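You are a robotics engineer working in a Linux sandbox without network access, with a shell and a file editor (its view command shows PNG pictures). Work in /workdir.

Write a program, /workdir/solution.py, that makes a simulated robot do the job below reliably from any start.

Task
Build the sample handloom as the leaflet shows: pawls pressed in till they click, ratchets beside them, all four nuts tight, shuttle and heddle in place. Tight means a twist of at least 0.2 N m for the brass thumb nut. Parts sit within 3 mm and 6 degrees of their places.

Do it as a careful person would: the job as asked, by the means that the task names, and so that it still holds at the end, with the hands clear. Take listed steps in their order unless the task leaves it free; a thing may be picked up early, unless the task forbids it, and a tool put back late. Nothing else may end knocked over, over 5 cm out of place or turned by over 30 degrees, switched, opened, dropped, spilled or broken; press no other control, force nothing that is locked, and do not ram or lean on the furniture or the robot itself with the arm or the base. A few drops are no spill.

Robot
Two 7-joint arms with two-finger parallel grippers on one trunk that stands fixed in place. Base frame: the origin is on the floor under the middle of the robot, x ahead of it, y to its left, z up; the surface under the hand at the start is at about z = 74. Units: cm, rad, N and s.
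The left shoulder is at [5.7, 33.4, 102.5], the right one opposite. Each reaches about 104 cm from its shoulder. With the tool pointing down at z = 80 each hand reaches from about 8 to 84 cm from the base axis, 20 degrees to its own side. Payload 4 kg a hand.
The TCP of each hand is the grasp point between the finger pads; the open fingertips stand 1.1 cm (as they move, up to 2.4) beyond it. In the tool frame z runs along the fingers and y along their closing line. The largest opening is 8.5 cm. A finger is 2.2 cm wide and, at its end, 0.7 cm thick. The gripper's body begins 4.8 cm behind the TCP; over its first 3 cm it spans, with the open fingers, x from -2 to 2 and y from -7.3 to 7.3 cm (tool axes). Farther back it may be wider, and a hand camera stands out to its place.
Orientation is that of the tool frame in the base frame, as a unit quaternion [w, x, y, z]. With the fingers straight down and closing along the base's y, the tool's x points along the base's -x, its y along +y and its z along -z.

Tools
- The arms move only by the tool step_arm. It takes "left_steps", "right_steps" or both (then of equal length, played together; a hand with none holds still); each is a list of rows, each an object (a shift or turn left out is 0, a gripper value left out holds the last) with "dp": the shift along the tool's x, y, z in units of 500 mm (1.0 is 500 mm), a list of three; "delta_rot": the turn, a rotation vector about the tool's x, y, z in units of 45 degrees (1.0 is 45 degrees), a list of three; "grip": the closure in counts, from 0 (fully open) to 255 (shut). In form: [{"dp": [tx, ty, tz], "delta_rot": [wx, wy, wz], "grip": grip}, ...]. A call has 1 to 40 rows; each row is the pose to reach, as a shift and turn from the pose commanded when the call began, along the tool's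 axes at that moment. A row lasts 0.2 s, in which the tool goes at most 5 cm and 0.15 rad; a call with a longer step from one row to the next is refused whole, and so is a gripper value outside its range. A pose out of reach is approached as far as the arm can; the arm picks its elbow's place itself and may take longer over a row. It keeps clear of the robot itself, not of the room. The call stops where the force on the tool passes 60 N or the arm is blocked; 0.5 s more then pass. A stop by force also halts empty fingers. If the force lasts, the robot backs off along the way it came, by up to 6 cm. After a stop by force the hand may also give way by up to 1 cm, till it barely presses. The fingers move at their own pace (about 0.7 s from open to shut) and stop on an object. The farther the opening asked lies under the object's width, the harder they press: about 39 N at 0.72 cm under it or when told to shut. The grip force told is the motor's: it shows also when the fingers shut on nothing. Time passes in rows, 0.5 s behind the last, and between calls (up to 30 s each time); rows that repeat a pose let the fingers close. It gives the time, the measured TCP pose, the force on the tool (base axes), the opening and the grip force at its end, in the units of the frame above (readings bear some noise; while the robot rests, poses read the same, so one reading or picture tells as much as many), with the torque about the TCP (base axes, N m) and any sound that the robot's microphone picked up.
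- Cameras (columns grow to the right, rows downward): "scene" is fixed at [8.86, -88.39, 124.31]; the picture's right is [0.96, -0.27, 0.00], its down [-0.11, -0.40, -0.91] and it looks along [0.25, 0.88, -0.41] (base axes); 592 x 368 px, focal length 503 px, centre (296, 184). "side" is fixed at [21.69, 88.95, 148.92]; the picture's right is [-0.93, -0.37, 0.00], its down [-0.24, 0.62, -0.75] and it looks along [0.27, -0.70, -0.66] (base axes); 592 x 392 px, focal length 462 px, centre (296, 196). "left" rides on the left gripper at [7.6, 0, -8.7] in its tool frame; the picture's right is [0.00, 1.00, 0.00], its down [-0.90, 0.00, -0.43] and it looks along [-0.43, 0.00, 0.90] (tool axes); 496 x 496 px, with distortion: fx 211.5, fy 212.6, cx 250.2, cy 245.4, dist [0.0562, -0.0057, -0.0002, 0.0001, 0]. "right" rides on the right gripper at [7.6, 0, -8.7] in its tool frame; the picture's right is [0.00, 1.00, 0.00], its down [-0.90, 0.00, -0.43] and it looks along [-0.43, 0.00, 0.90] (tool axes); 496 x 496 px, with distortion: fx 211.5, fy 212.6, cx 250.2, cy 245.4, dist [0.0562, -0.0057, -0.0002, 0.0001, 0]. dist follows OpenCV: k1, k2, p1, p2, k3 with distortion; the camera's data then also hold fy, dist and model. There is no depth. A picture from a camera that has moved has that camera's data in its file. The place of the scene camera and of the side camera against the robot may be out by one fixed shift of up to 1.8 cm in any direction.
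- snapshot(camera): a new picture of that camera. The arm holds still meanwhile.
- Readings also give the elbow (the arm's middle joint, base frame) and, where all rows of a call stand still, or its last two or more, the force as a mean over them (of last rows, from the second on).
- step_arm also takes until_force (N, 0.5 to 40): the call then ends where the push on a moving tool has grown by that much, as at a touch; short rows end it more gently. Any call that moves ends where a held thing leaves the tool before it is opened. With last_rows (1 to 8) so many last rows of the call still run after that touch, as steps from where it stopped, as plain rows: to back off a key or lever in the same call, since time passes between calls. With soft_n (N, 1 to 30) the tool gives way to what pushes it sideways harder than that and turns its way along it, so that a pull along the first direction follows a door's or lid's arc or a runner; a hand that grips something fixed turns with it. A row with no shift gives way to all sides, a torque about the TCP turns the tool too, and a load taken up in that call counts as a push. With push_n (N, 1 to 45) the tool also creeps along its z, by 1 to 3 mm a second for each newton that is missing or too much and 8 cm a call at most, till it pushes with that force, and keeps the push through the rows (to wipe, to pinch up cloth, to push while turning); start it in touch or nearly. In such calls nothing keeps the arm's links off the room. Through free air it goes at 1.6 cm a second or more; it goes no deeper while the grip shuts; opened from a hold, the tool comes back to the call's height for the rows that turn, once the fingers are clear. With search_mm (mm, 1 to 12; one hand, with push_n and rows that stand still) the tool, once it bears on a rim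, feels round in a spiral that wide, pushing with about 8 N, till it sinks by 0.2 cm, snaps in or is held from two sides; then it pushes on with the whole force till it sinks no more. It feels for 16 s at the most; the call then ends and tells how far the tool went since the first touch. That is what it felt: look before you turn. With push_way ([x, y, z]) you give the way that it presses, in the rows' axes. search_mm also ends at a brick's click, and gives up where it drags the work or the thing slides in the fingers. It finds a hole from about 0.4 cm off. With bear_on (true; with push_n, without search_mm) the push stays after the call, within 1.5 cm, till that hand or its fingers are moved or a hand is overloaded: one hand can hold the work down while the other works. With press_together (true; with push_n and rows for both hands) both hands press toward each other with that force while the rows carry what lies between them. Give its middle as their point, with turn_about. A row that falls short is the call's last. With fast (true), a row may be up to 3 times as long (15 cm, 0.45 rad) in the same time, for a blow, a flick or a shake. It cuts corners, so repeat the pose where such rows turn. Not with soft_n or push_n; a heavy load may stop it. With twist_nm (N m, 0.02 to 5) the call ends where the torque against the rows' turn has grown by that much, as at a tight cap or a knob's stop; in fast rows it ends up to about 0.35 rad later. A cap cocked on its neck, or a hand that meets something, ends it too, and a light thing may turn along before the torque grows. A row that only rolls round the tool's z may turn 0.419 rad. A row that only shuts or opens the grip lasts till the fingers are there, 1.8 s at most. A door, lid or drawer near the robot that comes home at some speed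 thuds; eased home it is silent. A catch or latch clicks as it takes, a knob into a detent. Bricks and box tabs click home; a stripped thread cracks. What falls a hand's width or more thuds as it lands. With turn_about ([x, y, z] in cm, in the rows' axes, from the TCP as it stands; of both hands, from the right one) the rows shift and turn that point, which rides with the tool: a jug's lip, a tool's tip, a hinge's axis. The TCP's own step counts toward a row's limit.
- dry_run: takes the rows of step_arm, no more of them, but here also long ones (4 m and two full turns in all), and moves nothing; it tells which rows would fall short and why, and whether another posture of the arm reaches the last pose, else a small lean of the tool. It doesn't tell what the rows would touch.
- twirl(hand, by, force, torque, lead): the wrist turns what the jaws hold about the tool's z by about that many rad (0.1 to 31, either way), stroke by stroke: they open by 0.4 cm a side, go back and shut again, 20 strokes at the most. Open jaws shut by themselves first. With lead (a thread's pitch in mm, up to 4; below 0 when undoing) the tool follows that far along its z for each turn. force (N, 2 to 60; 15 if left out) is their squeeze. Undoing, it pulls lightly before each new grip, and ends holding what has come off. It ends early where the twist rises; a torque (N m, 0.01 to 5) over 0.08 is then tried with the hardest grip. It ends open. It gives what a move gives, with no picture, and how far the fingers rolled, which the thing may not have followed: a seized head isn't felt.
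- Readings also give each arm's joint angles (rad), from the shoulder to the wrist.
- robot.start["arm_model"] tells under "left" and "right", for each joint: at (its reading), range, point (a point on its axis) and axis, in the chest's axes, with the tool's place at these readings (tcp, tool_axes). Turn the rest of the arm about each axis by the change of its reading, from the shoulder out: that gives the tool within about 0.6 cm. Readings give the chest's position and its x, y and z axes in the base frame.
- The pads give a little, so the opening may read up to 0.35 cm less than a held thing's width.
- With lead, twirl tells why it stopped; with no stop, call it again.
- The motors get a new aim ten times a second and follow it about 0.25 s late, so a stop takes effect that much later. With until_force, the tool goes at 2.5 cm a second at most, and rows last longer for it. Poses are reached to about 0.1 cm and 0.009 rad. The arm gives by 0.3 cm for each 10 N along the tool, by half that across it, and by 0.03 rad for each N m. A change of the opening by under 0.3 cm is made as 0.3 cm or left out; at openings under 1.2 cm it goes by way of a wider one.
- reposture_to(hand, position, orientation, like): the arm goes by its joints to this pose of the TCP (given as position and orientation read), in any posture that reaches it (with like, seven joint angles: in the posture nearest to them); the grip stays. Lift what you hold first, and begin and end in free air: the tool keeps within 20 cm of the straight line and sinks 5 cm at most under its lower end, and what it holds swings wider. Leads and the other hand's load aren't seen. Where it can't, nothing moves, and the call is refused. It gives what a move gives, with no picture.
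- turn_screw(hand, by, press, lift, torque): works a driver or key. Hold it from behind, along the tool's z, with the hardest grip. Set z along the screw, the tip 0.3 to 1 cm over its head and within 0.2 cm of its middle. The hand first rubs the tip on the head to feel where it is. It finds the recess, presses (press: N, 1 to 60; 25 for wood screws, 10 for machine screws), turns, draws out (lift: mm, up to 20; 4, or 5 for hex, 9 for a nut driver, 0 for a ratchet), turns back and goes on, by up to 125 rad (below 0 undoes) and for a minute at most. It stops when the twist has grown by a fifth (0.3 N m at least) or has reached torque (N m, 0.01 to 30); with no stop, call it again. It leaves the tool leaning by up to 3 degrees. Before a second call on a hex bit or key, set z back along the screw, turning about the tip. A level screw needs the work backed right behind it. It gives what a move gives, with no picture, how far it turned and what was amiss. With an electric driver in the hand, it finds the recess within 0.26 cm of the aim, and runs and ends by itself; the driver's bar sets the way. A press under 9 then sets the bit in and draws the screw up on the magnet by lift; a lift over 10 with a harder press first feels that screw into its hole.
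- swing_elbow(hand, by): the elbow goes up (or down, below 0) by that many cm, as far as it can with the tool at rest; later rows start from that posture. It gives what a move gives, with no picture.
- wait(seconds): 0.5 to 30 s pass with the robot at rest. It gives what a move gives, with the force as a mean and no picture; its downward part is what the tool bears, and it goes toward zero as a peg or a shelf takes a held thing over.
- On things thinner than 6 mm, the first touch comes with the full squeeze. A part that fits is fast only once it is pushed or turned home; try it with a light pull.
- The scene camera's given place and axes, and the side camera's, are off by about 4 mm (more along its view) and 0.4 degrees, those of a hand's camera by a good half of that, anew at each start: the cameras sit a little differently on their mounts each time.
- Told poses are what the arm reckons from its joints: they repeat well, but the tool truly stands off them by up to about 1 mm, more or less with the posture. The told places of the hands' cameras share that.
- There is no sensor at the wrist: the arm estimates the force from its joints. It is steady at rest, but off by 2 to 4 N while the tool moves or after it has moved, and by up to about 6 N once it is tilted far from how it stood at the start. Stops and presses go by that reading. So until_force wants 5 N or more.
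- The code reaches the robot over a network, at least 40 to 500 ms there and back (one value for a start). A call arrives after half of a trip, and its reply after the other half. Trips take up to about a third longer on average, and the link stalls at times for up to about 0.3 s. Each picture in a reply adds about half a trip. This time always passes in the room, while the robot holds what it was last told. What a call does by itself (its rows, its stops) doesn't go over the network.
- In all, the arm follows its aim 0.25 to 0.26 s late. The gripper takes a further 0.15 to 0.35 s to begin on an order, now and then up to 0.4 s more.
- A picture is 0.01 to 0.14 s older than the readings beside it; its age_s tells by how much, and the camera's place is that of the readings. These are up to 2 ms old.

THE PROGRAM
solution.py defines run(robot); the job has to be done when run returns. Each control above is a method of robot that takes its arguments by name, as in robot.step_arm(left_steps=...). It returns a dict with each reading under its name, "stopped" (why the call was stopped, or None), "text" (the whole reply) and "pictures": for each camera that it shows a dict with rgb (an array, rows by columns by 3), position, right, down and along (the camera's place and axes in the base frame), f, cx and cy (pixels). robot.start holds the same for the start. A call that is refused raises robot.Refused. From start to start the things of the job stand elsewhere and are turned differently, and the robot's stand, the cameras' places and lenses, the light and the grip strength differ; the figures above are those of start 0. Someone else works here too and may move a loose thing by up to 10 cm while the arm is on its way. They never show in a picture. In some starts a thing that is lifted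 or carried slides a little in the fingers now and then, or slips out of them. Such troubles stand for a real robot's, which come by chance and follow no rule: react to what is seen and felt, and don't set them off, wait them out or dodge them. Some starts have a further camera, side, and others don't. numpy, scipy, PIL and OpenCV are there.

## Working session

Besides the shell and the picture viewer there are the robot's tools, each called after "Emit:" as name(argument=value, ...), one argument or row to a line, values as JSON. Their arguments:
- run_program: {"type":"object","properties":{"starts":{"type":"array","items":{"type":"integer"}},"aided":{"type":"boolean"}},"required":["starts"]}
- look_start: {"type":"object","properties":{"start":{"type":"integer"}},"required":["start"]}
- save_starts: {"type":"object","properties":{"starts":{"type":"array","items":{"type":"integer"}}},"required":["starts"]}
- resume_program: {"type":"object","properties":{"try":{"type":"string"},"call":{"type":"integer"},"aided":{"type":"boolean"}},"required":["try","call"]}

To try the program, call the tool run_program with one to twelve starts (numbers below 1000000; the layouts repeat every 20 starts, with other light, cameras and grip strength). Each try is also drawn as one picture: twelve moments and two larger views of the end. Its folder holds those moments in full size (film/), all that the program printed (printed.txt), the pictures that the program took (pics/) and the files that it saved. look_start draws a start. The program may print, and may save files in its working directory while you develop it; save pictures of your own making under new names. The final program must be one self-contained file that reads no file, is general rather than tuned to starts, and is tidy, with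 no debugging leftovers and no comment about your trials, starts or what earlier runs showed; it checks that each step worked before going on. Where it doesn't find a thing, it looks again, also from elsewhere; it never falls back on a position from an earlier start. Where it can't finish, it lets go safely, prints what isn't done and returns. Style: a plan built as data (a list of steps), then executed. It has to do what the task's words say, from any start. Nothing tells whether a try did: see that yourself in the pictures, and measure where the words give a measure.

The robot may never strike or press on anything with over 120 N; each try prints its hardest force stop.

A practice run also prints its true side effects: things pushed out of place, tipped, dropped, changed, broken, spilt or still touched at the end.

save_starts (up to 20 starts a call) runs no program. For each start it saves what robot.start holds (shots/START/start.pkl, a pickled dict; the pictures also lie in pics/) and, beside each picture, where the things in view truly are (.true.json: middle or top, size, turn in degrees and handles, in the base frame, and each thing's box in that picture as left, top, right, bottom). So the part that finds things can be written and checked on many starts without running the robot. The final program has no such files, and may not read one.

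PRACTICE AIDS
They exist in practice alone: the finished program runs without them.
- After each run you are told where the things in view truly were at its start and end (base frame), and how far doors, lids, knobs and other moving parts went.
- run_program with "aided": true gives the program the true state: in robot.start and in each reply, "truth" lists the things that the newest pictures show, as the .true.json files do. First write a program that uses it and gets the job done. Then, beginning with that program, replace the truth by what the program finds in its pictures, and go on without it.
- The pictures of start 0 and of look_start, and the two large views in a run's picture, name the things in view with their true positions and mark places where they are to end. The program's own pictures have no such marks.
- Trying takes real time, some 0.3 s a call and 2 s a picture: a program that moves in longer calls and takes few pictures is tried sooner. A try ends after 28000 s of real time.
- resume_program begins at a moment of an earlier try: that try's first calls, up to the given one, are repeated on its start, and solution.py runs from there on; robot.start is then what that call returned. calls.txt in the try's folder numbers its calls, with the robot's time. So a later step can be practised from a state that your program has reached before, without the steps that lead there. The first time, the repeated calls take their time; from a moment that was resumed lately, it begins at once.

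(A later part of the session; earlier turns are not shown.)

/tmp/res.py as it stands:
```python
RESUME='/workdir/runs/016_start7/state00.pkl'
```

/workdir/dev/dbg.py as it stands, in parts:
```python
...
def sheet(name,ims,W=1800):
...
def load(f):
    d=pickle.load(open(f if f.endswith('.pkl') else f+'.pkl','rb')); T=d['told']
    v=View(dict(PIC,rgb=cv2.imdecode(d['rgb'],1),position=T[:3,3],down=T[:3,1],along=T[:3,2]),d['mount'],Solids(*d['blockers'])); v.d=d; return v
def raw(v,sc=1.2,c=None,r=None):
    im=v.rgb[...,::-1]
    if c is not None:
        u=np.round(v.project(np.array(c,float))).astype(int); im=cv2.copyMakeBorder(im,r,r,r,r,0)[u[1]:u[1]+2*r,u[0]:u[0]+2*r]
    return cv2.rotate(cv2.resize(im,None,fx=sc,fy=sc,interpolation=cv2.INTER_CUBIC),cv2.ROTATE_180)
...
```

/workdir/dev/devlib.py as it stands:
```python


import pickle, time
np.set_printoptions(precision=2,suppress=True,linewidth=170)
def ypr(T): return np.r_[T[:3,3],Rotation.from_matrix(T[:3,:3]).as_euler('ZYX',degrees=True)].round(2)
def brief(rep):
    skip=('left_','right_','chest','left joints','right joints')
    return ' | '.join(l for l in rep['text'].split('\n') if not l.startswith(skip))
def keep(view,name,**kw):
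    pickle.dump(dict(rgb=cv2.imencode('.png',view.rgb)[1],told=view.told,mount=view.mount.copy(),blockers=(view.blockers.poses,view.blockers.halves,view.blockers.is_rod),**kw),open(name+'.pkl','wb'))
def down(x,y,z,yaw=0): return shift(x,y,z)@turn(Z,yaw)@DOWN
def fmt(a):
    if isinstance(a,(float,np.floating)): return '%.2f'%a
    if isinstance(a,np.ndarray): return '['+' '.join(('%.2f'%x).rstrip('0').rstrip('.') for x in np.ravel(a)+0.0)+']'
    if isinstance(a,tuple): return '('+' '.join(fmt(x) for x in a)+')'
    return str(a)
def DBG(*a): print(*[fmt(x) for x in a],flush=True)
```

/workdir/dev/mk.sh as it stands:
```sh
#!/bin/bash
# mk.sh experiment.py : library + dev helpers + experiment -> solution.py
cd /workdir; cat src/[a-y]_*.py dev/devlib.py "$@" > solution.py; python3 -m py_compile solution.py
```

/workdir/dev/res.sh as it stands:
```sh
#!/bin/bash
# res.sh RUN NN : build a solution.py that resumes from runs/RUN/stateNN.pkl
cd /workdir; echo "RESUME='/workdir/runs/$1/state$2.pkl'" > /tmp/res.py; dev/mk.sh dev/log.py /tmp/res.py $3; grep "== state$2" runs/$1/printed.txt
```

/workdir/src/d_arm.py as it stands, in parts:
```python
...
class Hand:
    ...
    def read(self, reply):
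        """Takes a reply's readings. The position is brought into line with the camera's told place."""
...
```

```bash
cd /workdir; python3 - <<'EOF'
s=open('dev/devlib.py').read()
s=s.replace("def DBG(*a): print(*[fmt(x) for x in a],flush=True)","""import builtins
def DBG(*a): builtins.print(*[fmt(x) for x in a],file=open('log.txt','a'))
def print(*a):
    DBG(*a)
    if not (str(a[0]).endswith(': done') or str(a[0]).startswith(('   ','=='))): builtins.print(*a,flush=True)""")
open('dev/devlib.py','w').write(s)
EOF
sed -i 's#printed.txt#log.txt#' dev/res.sh
cat > /tmp/ins.py <<'EOF'
import sys,re,glob,os
for d in sorted(glob.glob('/workdir/runs/%s*'%sys.argv[1])):
    f=d+'/log.txt' if os.path.exists(d+'/log.txt') else d+'/printed.txt'
    cur=None
    for l in open(f):
        l=l.rstrip()
        if l.startswith('move'): cur=d[-2:]+' '+re.sub(r' (True|False).*','',l[5:])+(' *' if 'False' in l else '')
        elif cur and re.match(r'  (lowered|searched|confirm)',l):
            v=re.search(r'\[(.*?)\]',l).group(1).split();cur+=' |'+l[2]+' '+' '.join(v[:3])+(' s'+l.split(']')[1].split()[0] if l[2]=='c' else '')
        elif cur and l.endswith('done') or cur and ': ' in l[:40] and not l.startswith(' '):
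            if len(sys.argv)<3 or re.search(sys.argv[2],cur): print(cur,'' if l.endswith('done') else '!! '+l[:70])
            cur=None
EOF
cp /tmp/ins.py dev/ins.py; python3 dev/ins.py 018 'pawl|bearing|shuttle'
```

```text
20 back pawl right |l 0.03 -0.01 1.05 |s -0.05 -0.15 0.97 |l -0.01 0.01 0.8 |s -0.96 -0.2 -0.1 |c 0.03 0.03 -0.02 s0.85 
20 front pawl right !! front pawl: the pawl has slid too far in the fingers
20 front pawl left |l 0.02 -0.03 0.11 |c -0.02 0.02 -0.03 s0.78 
20 back left bearing block left |l 0.01 0.03 2.85 |s -0.06 -0.01 1.3 |s -0.24 -0.06 1.35 |l -0.07 0.04 2.74 |s -0.08 -0.02 1.34 |s 0.03 -0.06 1.33 |l -0.07 -0.03 2.76 |s -0.1 0.03 -0.01 |c -0.05 0 0.02 s0.53 
20 front left bearing block left !! front left bearing block: the bearing block is not squarely between th
20 front left bearing block left !! front left bearing block: the bearing block is not squarely between th
20 front left bearing block left |l -0.06 0.04 1.11 |s -0.15 0.03 0.06 |c -0.04 0 0.04 s0.67 
20 back right bearing block left |l 0.07 0.04 2.85 |s -0.01 0.04 1.33 |s -0.13 0.09 0.01 |c -0.04 0.04 -0.1 s0.75 
20 front right bearing block left |l -0.08 -0.06 2.4 |s -0.17 -0.14 -0.43 |c -0.12 0.05 -0.01 s0.68 
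21 back pawl left !! back pawl: the pawl has slid too far in the fingers
21 back pawl right |l -0.03 0 0.94 |s -0.03 0.05 0.07 |c 0.04 0 -0.05 s0.84 
21 front pawl right !! front pawl: the pawl has slid too far in the fingers
21 front pawl left !! front pawl: the loom is not where it was
21 front pawl right |l -0.01 -0.02 0.88 |s -0.09 -0.03 -0.02 |c 0.02 0 -0.02 s0.73 
21 back left bearing block left |l -0.04 -0.01 3.07 |s -0.24 0.05 0.41 |s -0.16 -0.35 0.21 |c -0.1 -0.03 -0.05 s0.54 
21 front left bearing block left |l 0.1 0.03 2.85 |s -0.13 0 0.32 |s -0.23 -0.03 -0.25 |c -0.03 0.04 0.03 s0.59 
21 back right bearing block left |l 0 0 2.45 |s -0.17 0.05 0.93 |s -0.44 0.2 -0.4 |c -0.05 0.02 -0.05 s0.71 
21 front right bearing block left |l -0.02 -0.08 2.36 |s -0.1 -0.21 -0.42 |c -0.07 0.04 -0.04 s0.74 
21 shuttle right |l 0.03 -0.01 0.38 |s 0.18 0.26 0.17 |c 0.13 0 0.08 s0.67 
22 back pawl right |l 0.01 -0.01 0.08 |c 0.04 -0.01 -0.03 s0.84 
22 front pawl right |l -0.02 0.04 0.95 |s -0.38 0 -0.02 |c 0 -0.02 -0.02 s0.83 
23 back pawl left !! back pawl: the pawl has slid too far in the fingers
23 back pawl right |l 0.04 -0.03 0.06 |c 0.05 -0.01 -0.03 s0.70 
23 front pawl right !! front pawl: the loom is not where it was
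23 front pawl left !! front pawl: the loom is not where it was
23 front pawl left !! front pawl: the loom is not where it was
23 front pawl left !! front pawl: the loom is not where it was
23 front pawl left |l 0.05 -0.02 0.09 |c -0.01 0 -0.05 s0.79 
23 back left bearing block left |l 0.02 -0.05 1.39 |s -0.37 0.29 0.29 |s -0.39 0.6 0.02 |c -0.05 0.08 -0.07 s0.54 
23 front left bearing block left |l -0.01 0.08 1.37 |s -0.15 -0.03 -0.02 |c -0.03 0 0.03 s0.50 
23 back right bearing block left |l 0.01 -0.07 2.54 |s 0.43 0.04 1.01 |s 0.4 0.06 -0.36 |c -0.03 0.05 -0.08 s0.72 
23 front right bearing block left |l -0.06 0.01 1.32 |s -0.07 -0.02 -0.12 |c -0.11 0.03 -0.12 s0.83 
23 shuttle right |l 0.08 0.01 0.5 |s -0.37 -0.24 0.57 |l 0.08 0.01 0.53 |s -0.25 -1.22 -1.39 |c -0.01 -0.07 0.01 s0.45 |c 0.01 0 0.05 s0.47 
30 back pawl right |l 0.05 0.04 0.91 |s -0.21 -0.16 0.87 |l 0.06 -0.03 0.86 |s -0.3 0.12 -0.12 |c 0 0.04 -0.03 s0.78 
30 front pawl right |l -0.05 0.04 1.1 |s -0.38 -0.09 0.1 |c 0.04 0 0 s0.79 
32 back pawl right |l 0 -0.06 0.86 |s -0.28 0.01 -0.13 |c 0.02 0 -0.02 s0.82 
32 front pawl right |l 0.01 -0.03 0.81 |s 0.36 0.07 -0.03 |c 0.03 0 -0.02 s0.82 
34 back pawl right |l 0.09 -0.02 0.68 |s -0.06 -0.13 0.59 |l 0.02 0.01 0.37 |c 0.01 -0.03 0 s0.63 !! Stopped: the back pawl is in its place, but did not go home. Not done:
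39 back pawl left |l -0.06 0.07 0.65 |s -0.16 -0.14 -0.29 |c -0.02 -0.01 -0.05 s0.76 
39 front pawl right !! front pawl: the loom is not where it was
39 front pawl right |l 0.02 -0.05 0.89 |s -0.07 -0.02 0.01 |c 0.02 0.01 -0.02 s0.74 
```

```bash
cd /workdir; cat > /tmp/t2.py <<'EOF'
exec(open('/workdir/dev/dbg.py').read())
R='runs/018_start34/'
ims=[raw(load(R+'v%03d'%i),3,c=(56.6,-11.7,78),r=75) for i in (44,45,46)]
R='runs/018_start21/'
ims+=[raw(load(R+'v%03d'%i),1.2) for i in (186,187,189)]
sheet('a',ims)
EOF
python3 /tmp/t2.py
```

```text
(no output)
```

View /workdir/v/a.png

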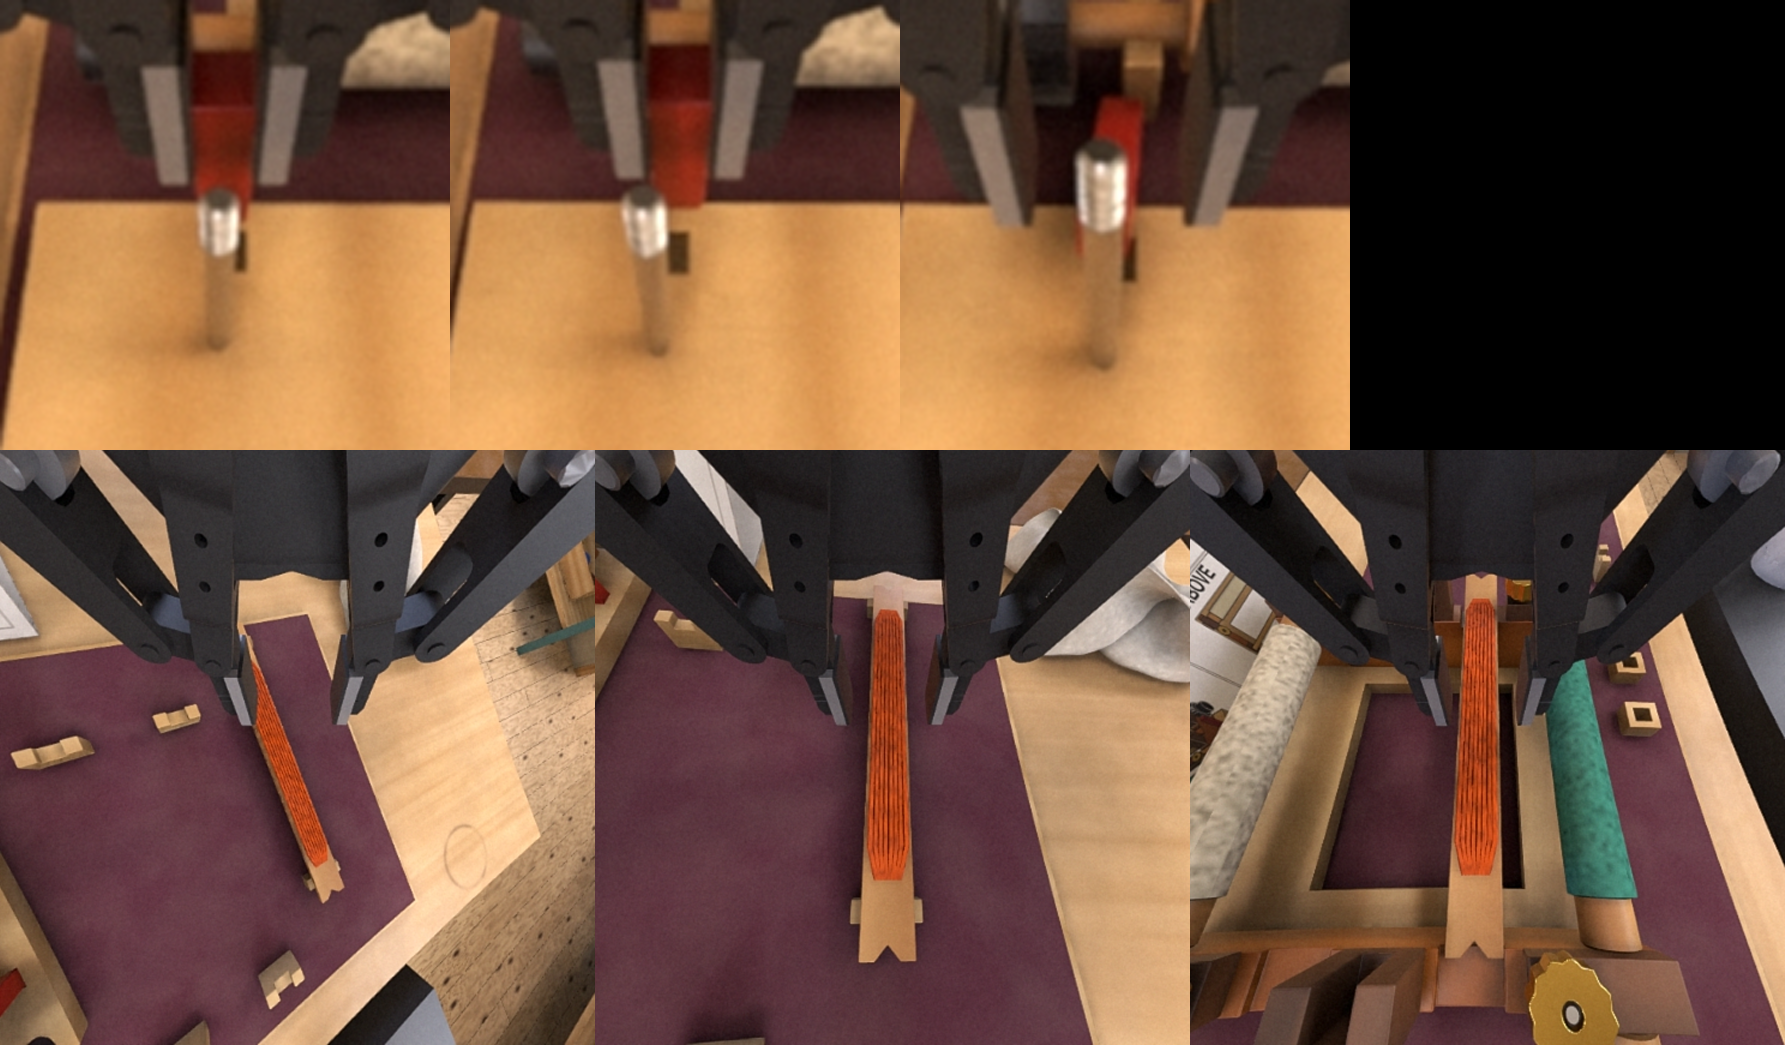

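```bash
cd /workdir; ls; wc -l src/*; ls dev runs
```

```text
__pycache__
dev
pics
runs
shots
solution.py
src
start0
tab.py
v
  250 src/a_geom.py
  108 src/b_kit.py
  163 src/c_vision.py
  200 src/d_arm.py
   89 src/e_kinds.py
  190 src/f_find.py
  151 src/g_bench.py
  211 src/h_plan.py
  541 src/i_build.py
 1903 total
dev:
ba.py
cal7.pkl
dbg.py
devlib.py
e1.py
e2.py
e3.py
e4.py
e5.py
e6.py
e7.py
e8.py
e9.py
exp.py
fake.py
final.sh
gt.py
ins.py
leafm.py
lib0.py
log.py
m1.py
m7.pkl
m7l.pkl
m7r.pkl
mk.sh
mont.py
ortho.py
res.sh
sub.py
t_hunt.py
t_sim.py
t_top.py

runs:
002_start1
003_start0
004_start0
005_start7
006_start7
007_start7
008_start7
009_start7
010_start7
011_start7
012_start0
012_start15
012_start3
013_start0
013_start10
013_start15
013_start17
013_start19
013_start3
014_start19
015_start0
015_start10
015_start15
015_start17
015_start3
015_start4
016_start7
017_start7
018_start20
018_start21
018_start22
018_start23
018_start30
018_start32
018_start34
018_start39
```

```bash
cd /workdir; cat src/a_geom.py src/b_kit.py
```

```text
"""Builds the sample handloom from its kit with two arms and their hand cameras.

Lengths are in cm, angles in degrees unless named otherwise; a pose is a 4 x 4 matrix.
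"""
import copy
import functools
import itertools
from dataclasses import dataclass, field

import cv2
import numpy as np
from scipy import ndimage
from scipy.spatial.transform import Rotation

# ---------------------------------------------------------------- poses and solids

X, Y, Z = np.eye(3)
norm = np.linalg.norm
inv = np.linalg.inv


def unit(v):
    return v / np.maximum(norm(v, axis=-1, keepdims=True), 1e-9)


def shift(*xyz):
    T = np.eye(4)
    T[:3, 3] = np.ravel(xyz)
    return T


def spin(rotvec):
    T = np.eye(4)
    T[:3, :3] = cv2.Rodrigues(np.asarray(rotvec, float))[0]
    return T


def turn(axis, degrees):
    return spin(np.radians(degrees) * np.asarray(axis, float))


def frame(origin, y, z):
    """The pose with this origin and z axis whose y axis is nearest to y."""
    T = shift(origin)
    z = unit(np.asarray(z, float))
    x = unit(np.cross(y, z))
    T[:3, :3] = np.column_stack([x, np.cross(z, x), z])
    return T


def apply(T, points):
    return np.asarray(points) @ T[:3, :3].T + T[:3, 3]


def rotvec_between(A, B):
    """The turn from A to B about A's axes, in rad."""
    return Rotation.from_matrix(A[:3, :3].T @ B[:3, :3]).as_rotvec()


def gap(A, B):
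    """Distance and angle between two poses."""
    return norm(A[:3, 3] - B[:3, 3]), np.degrees(norm(rotvec_between(A, B)))


def blend(A, B, share):
    T = A @ spin(share * rotvec_between(A, B))
    T[:3, 3] = A[:3, 3] + share * (B[:3, 3] - A[:3, 3])
    return T


def nudged(T, twist):
    """T turned about its own origin (rad) and shifted, both along the room's axes."""
    out = spin(twist[:3]) @ T
    out[:3, 3] = T[:3, 3] + twist[3:]
    return out


def at_height(T, z):
    return shift(0, 0, z - T[2, 3]) @ T


def tilt_of(axis):
    return np.degrees(np.arccos(np.clip(axis[2], -1, 1)))


class Solids:
    """A union of boxes and of rods (cylinders along their own z)."""

    def __init__(self, poses=(), halves=(), is_rod=()):
        self.poses = np.asarray(poses, float).reshape(-1, 4, 4)
        self.halves = np.asarray(halves, float).reshape(-1, 3)
        self.is_rod = np.asarray(is_rod, bool)

    def __len__(self):
        return len(self.halves)

    def __add__(self, other):
        return Solids(np.concatenate([self.poses, other.poses]), np.concatenate([self.halves, other.halves]),
                      np.concatenate([self.is_rod, other.is_rod]))

    def __getitem__(self, keep):
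        return Solids(self.poses[keep], self.halves[keep], self.is_rod[keep])

    def moved(self, T):
        return Solids(T @ self.poses, self.halves, self.is_rod)

    def local(self, points):
        return (points[None] - self.poses[:, None, :3, 3]) @ self.poses[:, :3, :3]

    def distances(self, points):
        """Signed distance from each solid (rows) to each point (columns)."""
        p = np.abs(self.local(np.atleast_2d(points)))
        q = p - self.halves[:, None]
        rod = self.is_rod
        q[rod, :, 0] = np.hypot(p[rod, :, 0], p[rod, :, 1]) - self.halves[rod, :1]
        q[rod, :, 1] = -1e3
        return np.sqrt((np.maximum(q, 0) ** 2).sum(2)) + np.minimum(q.max(2), 0)

    def distance(self, points):
        return self.distances(points).min(0, initial=1e3)

    def near(self, point, radius):
        return self[self.distances(point)[:, 0] < radius]

    def room(self, points, extra=0.0, enough=2.5):
        """The least distance from the points to a solid, less their extra; larger ones count as enough."""
        low, high = points.min(0), points.max(0)
        reach = np.einsum("nij,nj->ni", np.abs(self.poses[:, :3, :3]), self.halves) + enough + np.max(extra)
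        centres = self.poses[:, :3, 3]
        close = ((centres + reach > low) & (centres - reach < high)).all(1)
        if not close.any():
            return enough
        inside = ((points > (centres - reach)[close].min(0)) & (points < (centres + reach)[close].max(0))).all(1)
        return (self[close].distance(points[inside]) - (extra + np.zeros(len(points)))[inside]).min(initial=enough)

    def hides(self, points, eye, slack=0.03):
        """Which points a solid hides from the eye."""
        eyes = self.local(eye[None])[:, 0]
        along = (self.poses[:, :3, 3] - eye) @ unit(points - eye).T
        i, j = np.nonzero(along ** 2 > (eyes ** 2 - (self.halves + 0.2) ** 2).sum(1)[:, None])
        o = np.einsum("ni,nij->jn", points[j] - self.poses[i, :3, 3], self.poses[i, :3, :3])
        d, half = eyes[i].T - o, self.halves[i].T - slack
        d[np.abs(d) < 1e-9] = 1e-9
        a, b = (-half - o) / d, (half - o) / d
        enter, leave = np.minimum(a, b).max(0, initial=0), np.maximum(a, b).min(0, initial=1)
        nearest = np.clip(-(o * d)[:2].sum(0) / (d * d)[:2].sum(0), enter, leave)
        hit = (enter < leave) & (~self.is_rod[i] | (norm((o + nearest * d)[:2], axis=0) < half[0]))
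        return np.bincount(j[hit], minlength=len(points)) > 0

    def skin(self, step):
        """Points on the outside, about a step apart."""
        out = []
        for T, half, rod in zip(self.poses, self.halves, self.is_rod):
            axes = [np.linspace(-h, h, int(np.ceil(2 * h / step)) + 1) for h in half]
            p = np.stack(np.meshgrid(*axes), -1).reshape(-1, 3)
            p = p[(np.abs(p) > half - 1e-6).any(1)]
            if rod:
                p[:, :2] = unit(p[:, :2]) * np.abs(p[:, :2]).max(1, keepdims=True)
            out.append(apply(T, p))
        out = np.concatenate(out)
        return out[self.distance(out) > -0.05]


def union(items):
    return sum(items, Solids())


def span(extent):
    return np.array([-extent, extent] if np.isscalar(extent) else sorted(extent), float)


def box(x, y, z):
    """A box from its extents, each a pair of limits or a half width."""
    limits = np.array([span(x), span(y), span(z)])
    return Solids(shift(limits.mean(1)), np.diff(limits)[:, 0] / 2, [False])


def rod(axis, extent, radius, through=(0, 0, 0)):
    low, high = span(extent)
    T = frame(np.add(through, axis * (low + high) / 2), np.roll(axis, -1), axis)
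    return Solids(T, [radius, radius, (high - low) / 2], [True])


def bar(a, b, half_x, half_y):
    """A box from point a to point b, both in a plane of constant x."""
    a, b = np.array(a, float), np.array(b, float)
    return Solids(frame((a + b) / 2, np.cross(b - a, X), b - a), [half_x, half_y, norm(b - a) / 2], [False])


def circle(T, radius, step):
    angle = np.linspace(0, 2 * np.pi, max(12, int(2 * np.pi * radius / step)), endpoint=False)
    c, s, o = np.cos(angle), np.sin(angle), np.zeros_like(angle)
    return apply(T, radius * np.c_[c, s, o]), np.c_[-s, c, o] @ T[:3, :3].T


class Shape:
    """A rigid thing: its solids, the round holes in its faces, and points on its edges."""

    def __init__(self, solids, holes=(), step=0.35):
        self.solids, self.step = solids, step
        self.skin = solids.skin(0.6)
        self.size = norm(self.skin, axis=1).max()
        found = [self._edges_of(i) for i in range(len(solids))]
        found += [circle(shift(centre), radius, 0.2) for centre, radius in holes]
        self.points, self.tangents = (np.concatenate(column) for column in zip(*found))
        self.holes = np.array([centre for centre, _ in holes]).reshape(-1, 3)

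    @staticmethod
    def joined(members):
        """One shape from several, each given with its pose."""
        whole = copy.copy(members[0][0])
        whole.solids = union(shape.solids.moved(T) for shape, T in members)
        whole.points = np.concatenate([apply(T, shape.points) for shape, T in members])
        whole.tangents = np.concatenate([shape.tangents @ T[:3, :3].T for shape, T in members])
        return whole

    def _edges_of(self, i):
        T, half = self.solids.poses[i], self.solids.halves[i]
        if self.solids.is_rod[i]:
            ends = [circle(T @ shift(0, 0, side * half[2]), half[0], self.step) for side in (-1, 1)]
            return [np.concatenate(column) for column in zip(*ends)]
        points, tangents = [], []
        for a, sb, sc in itertools.product(range(3), (-1, 1), (-1, 1)):
            b, c = (a + 1) % 3, (a + 2) % 3
            count = max(1, round(2 * half[a] / self.step))
            p = np.zeros((count, 3))
            p[:, a] = half[a] * ((2 * np.arange(count) + 1) / count - 1)
            p[:, b], p[:, c] = sb * half[b], sc * half[c]
            p = apply(T, p)
            filled = sum(self.solids.distance(p + 0.01 * (u * T[:3, b] + v * T[:3, c])) < 0
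                         for u, v in itertools.product((-1, 1), repeat=2))
            p = p[filled % 2 == 1]
            points.append(p)
            tangents.append(np.tile(T[:3, a], (len(p), 1)))
        return np.concatenate(points), np.concatenate(tangents)

    def outline(self, eye):
        """Edge points and their tangents that show from the eye, in the shape's frame."""
        points, tangents = [self.points], [self.tangents]
        rods = self.solids[self.solids.is_rod]
        for T, (radius, _, half), e in zip(rods.poses, rods.halves, rods.local(eye[None])[:, 0]):
            count = max(1, round(2 * half / self.step))
            z = half * ((2 * np.arange(count) + 1) / count - 1)
            spread = np.arccos(min(1, radius / max(norm(e[:2]), 1e-6)))
            for angle in np.arctan2(e[1], e[0]) + np.array([-spread, spread]):
                points.append(apply(T, np.outer(z, Z) + radius * np.array([np.cos(angle), np.sin(angle), 0])))
                tangents.append(np.tile(T[:3, 2], (count, 1)))
        points, tangents = np.concatenate(points), np.concatenate(tangents)
        shows = ~self.solids.hides(points, eye, 0.01)
        return points[shows], tangents[shows]


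# ---------------------------------------------------------------- the kit and the hand

TABLE_Z = 74.0
STUD_X, STUD_Y, STUD_TOP = 7.2, 11.5, 8.2
SOCKET_X, SOCKET_Y = 7.06, -14.15
AXLE_X, SHUTTLE_X = 10.0, -3.8
BASE_THICK, BOARD_THICK = 1.6, 0.8
BASE_Z = TABLE_Z + BOARD_THICK + BASE_THICK
SIDES = (-1, 1)


def make_base():
    z = (-BASE_THICK, 0)
    socket = (SOCKET_Y - 0.63, SOCKET_Y + 0.63)
    solids = box(12.5, (8.5, 13.2), z) + box(12.5, (-8.5, socket[1]), z) + box(12.5, (socket[0], -15.65), z)
    solids += box(SOCKET_X - 0.63, socket, z)
    for s in SIDES:
        solids += box((7 * s, 12.5 * s), 8.5, z) + box(((SOCKET_X + 0.63) * s, 12.5 * s), socket, z)
        solids += union(rod(Z, (0, STUD_TOP), 0.3, (s * STUD_X, t * STUD_Y, 0)) for t in SIDES)
    return Shape(solids, step=0.6)


def make_cheek():
    solids = box(12.2, 1, (-2.5, 1.0))
    for s in SIDES:
        for x0, x1, top in ((1.25, 2.35, 2.5), (2.35, 5.27, 1.9), (5.27, 9.37, 2.5), (9.37, 10.63, 1.65), (10.63, 12.2, 2.5)):
            solids += box((s * x0, s * x1), 1, (1.0, top))
        solids += box(1.25, (0.57 * s, s), (1.0, 2.5))
    return Shape(solids, [((s * STUD_X, 0, 2.5), 0.36) for s in SIDES], step=0.5)


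def make_beam():
    sections = (((13.45, 12.8), 1.08), ((12.8, -13.3), 0.59), (10.4, 1.25), (8.6, 1.53),
                ((-13.3, -14.5), 2.1), ((-14.5, -16.35), 1.42))
    return Shape(union(rod(Y, extent, radius) for extent, radius in sections), step=0.5)


def make_bearing():
    solids = box(2.9, 1, (-0.4, 0.7)) + box((-2.9, 0.3), 1, (-0.7, -0.4)) + box((1.7, 2.9), 1, (-0.7, -0.4))
    return Shape(solids, [((-1.8, 0, 0.7 * s), 0.36) for s in SIDES])


def make_post():
    solids = box(1.15, 0.45, (-2.7, -1.4)) + box(1.8, 1, (-1.4, -0.3)) + box(1.8, (0.55, 1), (-0.3, 2.7))
    return Shape(solids + union(box((0.68 * s, 1.8 * s), (-1, 0.55), (-0.3, 2.7)) for s in SIDES))


def make_heddle():
    solids = union(box(0.6, 11.95, (3.0 * s, 4.4 * s)) + box(0.6, (10.15 * s, 11.95 * s), 3.0) for s in SIDES)
    return Shape(solids, step=0.6)


BASE, CHEEK, BEAM, BEARING, POST, HEDDLE = make_base(), make_cheek(), make_beam(), make_bearing(), make_post(), make_heddle()
PAWL = Shape(box(0.6, 0.6, 3.0))
NUT = Shape(rod(Z, 0.8, 1.3), [((0, 0, 0.8 * s), 0.33) for s in SIDES], step=0.25)
SHUTTLE = Shape(box(1.3, 13.18, 0.22) + box(0.95, 10.0, 0.5), step=0.6)

# The tray that the kit comes on and what stands round it, from the middle of the base's top as it is laid out.
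TABLE = box(90, 120, (-12, TABLE_Z - BASE_Z))
BOARD = box((-20.85, 14.05), (-45.75, 42.25), (TABLE_Z - BASE_Z, -BASE_THICK))
HOLDERS = union(box(half_x, half_y, (-BASE_THICK, top)).moved(shift(x, y, 0)) for x, y, half_x, half_y, top in (
    (10, 33.7, 2.25, 1.2, 0), (10, 39.2, 2.25, 1.2, 0), (-17, -6.8, 1.3, 1.3, 0), (-17, -12.8, 1.3, 1.3, 0),
    (0, 27.2, 7, 0.35, 0), (0, 29.2, 7, 0.35, 0), (-11.3, -35.8, 0.5, 1.75, -0.3), (11.3, -35.8, 0.5, 1.75, -0.3),
    (-16.3, -21.2, 0.5, 1.6, 0.9), (6.7, -21.2, 0.5, 1.6, 0.9), (-16.3, -28.9, 0.5, 1.6, 0.9), (6.7, -28.9, 0.5, 1.6, 0.9)))
LEAFLET = box((0, 16), (-24.5, 18.5), (-2, 31)).moved(shift(15.3, 0, -2.2) @ turn(Y, 29.4)) + box((24, 48), (-24.5, 18.5), (-3, 10))
RAGS = box((8, 29), (46, 68), (-3, 0.6)) + box((10, 29), (-49.5, -68), (-3, 0))


def finger_tip(opening):
    """How far the fingertips stand beyond the TCP."""
    return np.sqrt(5.75 ** 2 - (opening / 2 - 0.57) ** 2) - 3.3


def pads(opening):
    tip = finger_tip(opening)
    return union(box(1.1, (s * opening / 2, s * (opening / 2 + 0.75)), (tip - 3.8, tip)) for s in SIDES)


def links(opening):
    """The links that carry the pads, in the tool's frame."""
    tip, pad = finger_tip(opening), opening / 2
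    knuckle = np.interp(opening, (0, 4, 8.5), (-6.4, -7.3, -8.8))
    out = Solids()
    for s in SIDES:
        joint = (0, s * (pad + 2.55), tip - 5.1)
        out += bar((0, s * (pad + 0.6), tip - 3.6), joint, 1.4, 0.55)
        out += bar((0, s * (pad + 0.75), tip - 4.1), (0, s * 1.3, -7.8), 1.95, 0.6)
        out += bar(joint, (0, s * 6.1, knuckle), 1.4, 0.55)
    return out


PALM = box(3.0, 3.8, (-6.3, -9)) + box(1.4, 6.7, (-7.5, -9.5)) + rod(Z, (-8, -14), 3.8)
WRIST = (rod(Z, (-14, -34), 4.7) + box((3.5, 10.3), 1.8, (-7.8, -13)) + box((4, 7.5), 4.6, (-14, -18.5))
         + box((-6, -3.5), 2.2, (-8, -13)))
BODY_SKIN = (PALM + WRIST).skin(1.6)


def gripper(opening):
    return pads(opening) + links(opening) + PALM


@functools.lru_cache(None)
def hand_skin(opening):
    """Points on the hand, and the extra room that each wants: none at the pads, most at the wrist."""
    groups = (pads(opening).skin(0.45), 0), (links(opening).skin(0.9), 0.15), (BODY_SKIN, 0.9)
    return np.concatenate([p for p, _ in groups]), np.concatenate([np.full(len(p), extra) for p, extra in groups])
```

```bash
cd /workdir; cat src/c_vision.py
```

```text
# ---------------------------------------------------------------- pictures and edge fitting

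class View:
    """One picture with its camera. The mount is the camera's measured error on its bracket."""

    def __init__(self, picture, mount=None, blockers=Solids()):
        self.rgb = picture["rgb"]
        self.smooth = cv2.GaussianBlur(self.rgb.astype(np.float32), (0, 0), 0.7)
        self.told = frame(picture["position"], picture["down"], picture["along"])
        self.mount = np.eye(4) if mount is None else mount
        self.blockers, self.likelihoods = blockers, None
        self.focal = np.array([picture["f"], picture.get("fy", picture["f"])])
        self.centre = np.array([picture["cx"], picture["cy"]]) - 0.5
        self.k1, self.k2 = picture.get("dist", (0, 0))[:2]

    @property
    def pose(self):
        return self.told @ self.mount

    @property
    def eye(self):
        return self.pose[:3, 3]

    def project(self, points):
        T = self.pose
        c = (points - T[:3, 3]) @ T[:3, :3]
        xy = c[..., :2] / np.maximum(c[..., 2:], 0.1)
        r2 = np.minimum((xy ** 2).sum(-1, keepdims=True), 4)
        return xy * (1 + self.k1 * r2 + self.k2 * r2 ** 2) * self.focal + self.centre

    def rays(self, pixels):
        xy = seen = (np.asarray(pixels, float) - self.centre) / self.focal
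        for _ in range(6):
            r2 = (xy ** 2).sum(-1, keepdims=True)
            xy = seen / (1 + self.k1 * r2 + self.k2 * r2 ** 2)
        return unit(np.concatenate([xy, np.ones_like(r2)], -1) @ self.pose[:3, :3].T)

    def on_plane(self, pixels, z):
        rays = self.rays(pixels)
        return self.eye + rays * (z - self.eye[2]) / np.minimum(rays[..., 2:], -1e-3)

    def shows(self, points, others=Solids()):
        """Which points lie in the picture with nothing in front of them."""
        pixels = self.project(points)
        ok = ((pixels > 10) & (pixels < np.array(self.rgb.shape[1::-1]) - 11)).all(-1)
        ok[ok] = ~self.blockers.hides(points[ok], self.eye, -0.15)
        ok[ok] = ~others.hides(points[ok], self.eye, 0.06)
        return ok

    def sample(self, pixels, image=None):
        image = self.smooth if image is None else image
        flat = np.float32(pixels).reshape(-1, 2)
        padded = np.concatenate([flat, np.zeros((-len(flat) % 256 + 256, 2), np.float32)]).reshape(-1, 256, 2)
        values = cv2.remap(image, padded, None, cv2.INTER_LINEAR, borderMode=cv2.BORDER_CONSTANT)
        return values.reshape(-1, *image.shape[2:])[:len(flat)].reshape(pixels.shape[:-1] + image.shape[2:])


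@dataclass
class Edges:
    """A shape's edge points in one picture, and the nearest edge of the picture across each."""
    points: np.ndarray
    pixels: np.ndarray
    slopes: np.ndarray
    misses: np.ndarray
    strengths: np.ndarray


def match_edges(view, shape, T, others, reach):
    points, tangents = shape.outline(apply(inv(T), view.eye))
    points, tangents = apply(T, points), tangents @ T[:3, :3].T
    keep = norm(np.cross(tangents, unit(points - view.eye)), axis=1) > 0.25
    keep[keep] = view.shows(points[keep], others)
    points, tangents = points[keep], tangents[keep]
    pixels = view.project(points)
    along = unit(view.project(points + 0.01 * tangents) - pixels)
    across = along[:, ::-1] * (1, -1)
    slopes = np.stack([((view.project(points + 0.01 * axis) - pixels) * across).sum(1) for axis in (X, Y, Z)], 1) * 100
    offsets = np.arange(-reach - 1.5, reach + 1.6, 0.5)
    line = pixels[:, None] + offsets[:, None] * across[:, None]
    profile = sum(view.sample(line + side * along[:, None]) for side in (-1.2, 0, 1.2)) / 3
    change = norm(profile[:, 2:] - profile[:, :-2], axis=2)
    contrast = change / (20 + profile[:, 1:-1].mean(2))
    peak = (change[:, 1:-1] >= change[:, :-2]) & (change[:, 1:-1] > change[:, 2:])
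    merit = peak * np.sqrt(np.minimum(contrast[:, 1:-1], 0.3)) * np.exp(-0.5 * (offsets[2:-2] / reach * 1.3) ** 2)
    rows, best = np.arange(len(points)), merit.argmax(1) + 1
    a, b, c = (change[rows, best + k] for k in (-1, 0, 1))
    fine = np.clip(0.25 * (a - c) / np.minimum(a - 2 * b + c, -1e-6), -0.25, 0.25)
    strengths = np.clip((contrast[rows, best] - 0.025) / 0.06, 0, 1) * (merit.max(1) > 0)
    return Edges(points, pixels, slopes, offsets[best + 1] + fine, strengths)


def trust(edges, reach):
    return edges.strengths / (1 + (edges.misses / (0.1 * reach ** 2 + 0.3)) ** 2) ** 2


def leeway(turn_deg, shift_cm, T=np.eye(4)):
    """The weight that holds a fit near its first guess, from spreads about and along T's axes."""
    weights = np.zeros((6, 6))
    for at, spread in ((0, np.radians(turn_deg)), (3, shift_cm)):
        weights[at:at + 3, at:at + 3] = T[:3, :3] @ np.diag(np.ones(3) / np.square(spread)) @ T[:3, :3].T
    return weights


FREE = leeway(30, 2)
ON_BASE_LEVEL = leeway((0.002, 0.002, 5), (1, 1, 0.002))
EDGE_NOISE = 1.0


@dataclass
class Fit:
    pose: np.ndarray
    support: float
    count: int
    merit: float = 0.0


def twist_between(A, B):
    return np.r_[A[:3, :3] @ rotvec_between(A, B), B[:3, 3] - A[:3, 3]]


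def fit_pose(views, shape, guess, others=Solids(), hold=FREE, reaches=(6, 4, 3, 2, 2), start=None):
    """Moves the shape from the guess till its edges lie on those of the pictures."""
    T = guess if start is None else start
    for reach in reaches:
        normal, pull = hold.copy(), -hold @ twist_between(guess, T)
        for view in views:
            edges = match_edges(view, shape, T, others, reach)
            rows = np.c_[np.cross(edges.points - T[:3, 3], edges.slopes), edges.slopes]
            weighted = rows.T * trust(edges, reach) / EDGE_NOISE ** 2
            normal += weighted @ rows
            pull += weighted @ edges.misses
        T = nudged(T, np.linalg.solve(normal, pull))
    return rate_pose(views, shape, T, others)


def rate_pose(views, shape, T, others=Solids()):
    """The share of the shape's edge points that lie on edges of the pictures."""
    found = [match_edges(view, shape, T, others, 2) for view in views]
    hits = np.concatenate([edges.strengths * np.exp(-0.5 * (edges.misses / 0.8) ** 2) for edges in found])
    return Fit(T, hits.sum() / (len(hits) + 3), len(hits))


def fit_mount(views, shape, T, others, height_spread):
    """Finds a hand camera's error on its bracket from pictures of one level thing. Returns its pose."""
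    first, hold = T, np.zeros((12, 12))
    hold[:6, :6], hold[6:, 6:] = leeway((0.03, 0.03, 20), (3, 3, height_spread)), leeway(0.15, 0.1)
    mount = views[0].mount
    for reach in (8, 8, 6, 5, 4, 3, 2, 2, 2, 2):
        normal, pull = hold.copy(), -hold @ np.r_[twist_between(first, T), twist_between(np.eye(4), mount)]
        for view in views:
            edges = match_edges(view, shape, T, others, reach)
            axes = view.told[:3, :3]
            rows = np.c_[np.cross(edges.points - T[:3, 3], edges.slopes), edges.slopes,
                         -np.cross(edges.points - view.eye, edges.slopes) @ axes, -edges.slopes @ axes]
            weighted = rows.T * trust(edges, reach) / EDGE_NOISE ** 2
            normal += weighted @ rows
            pull += weighted @ edges.misses
        step = np.linalg.solve(normal, pull)
        T = nudged(T, step[:6])
        mount[:] = nudged(mount, step[6:])
    return T
```

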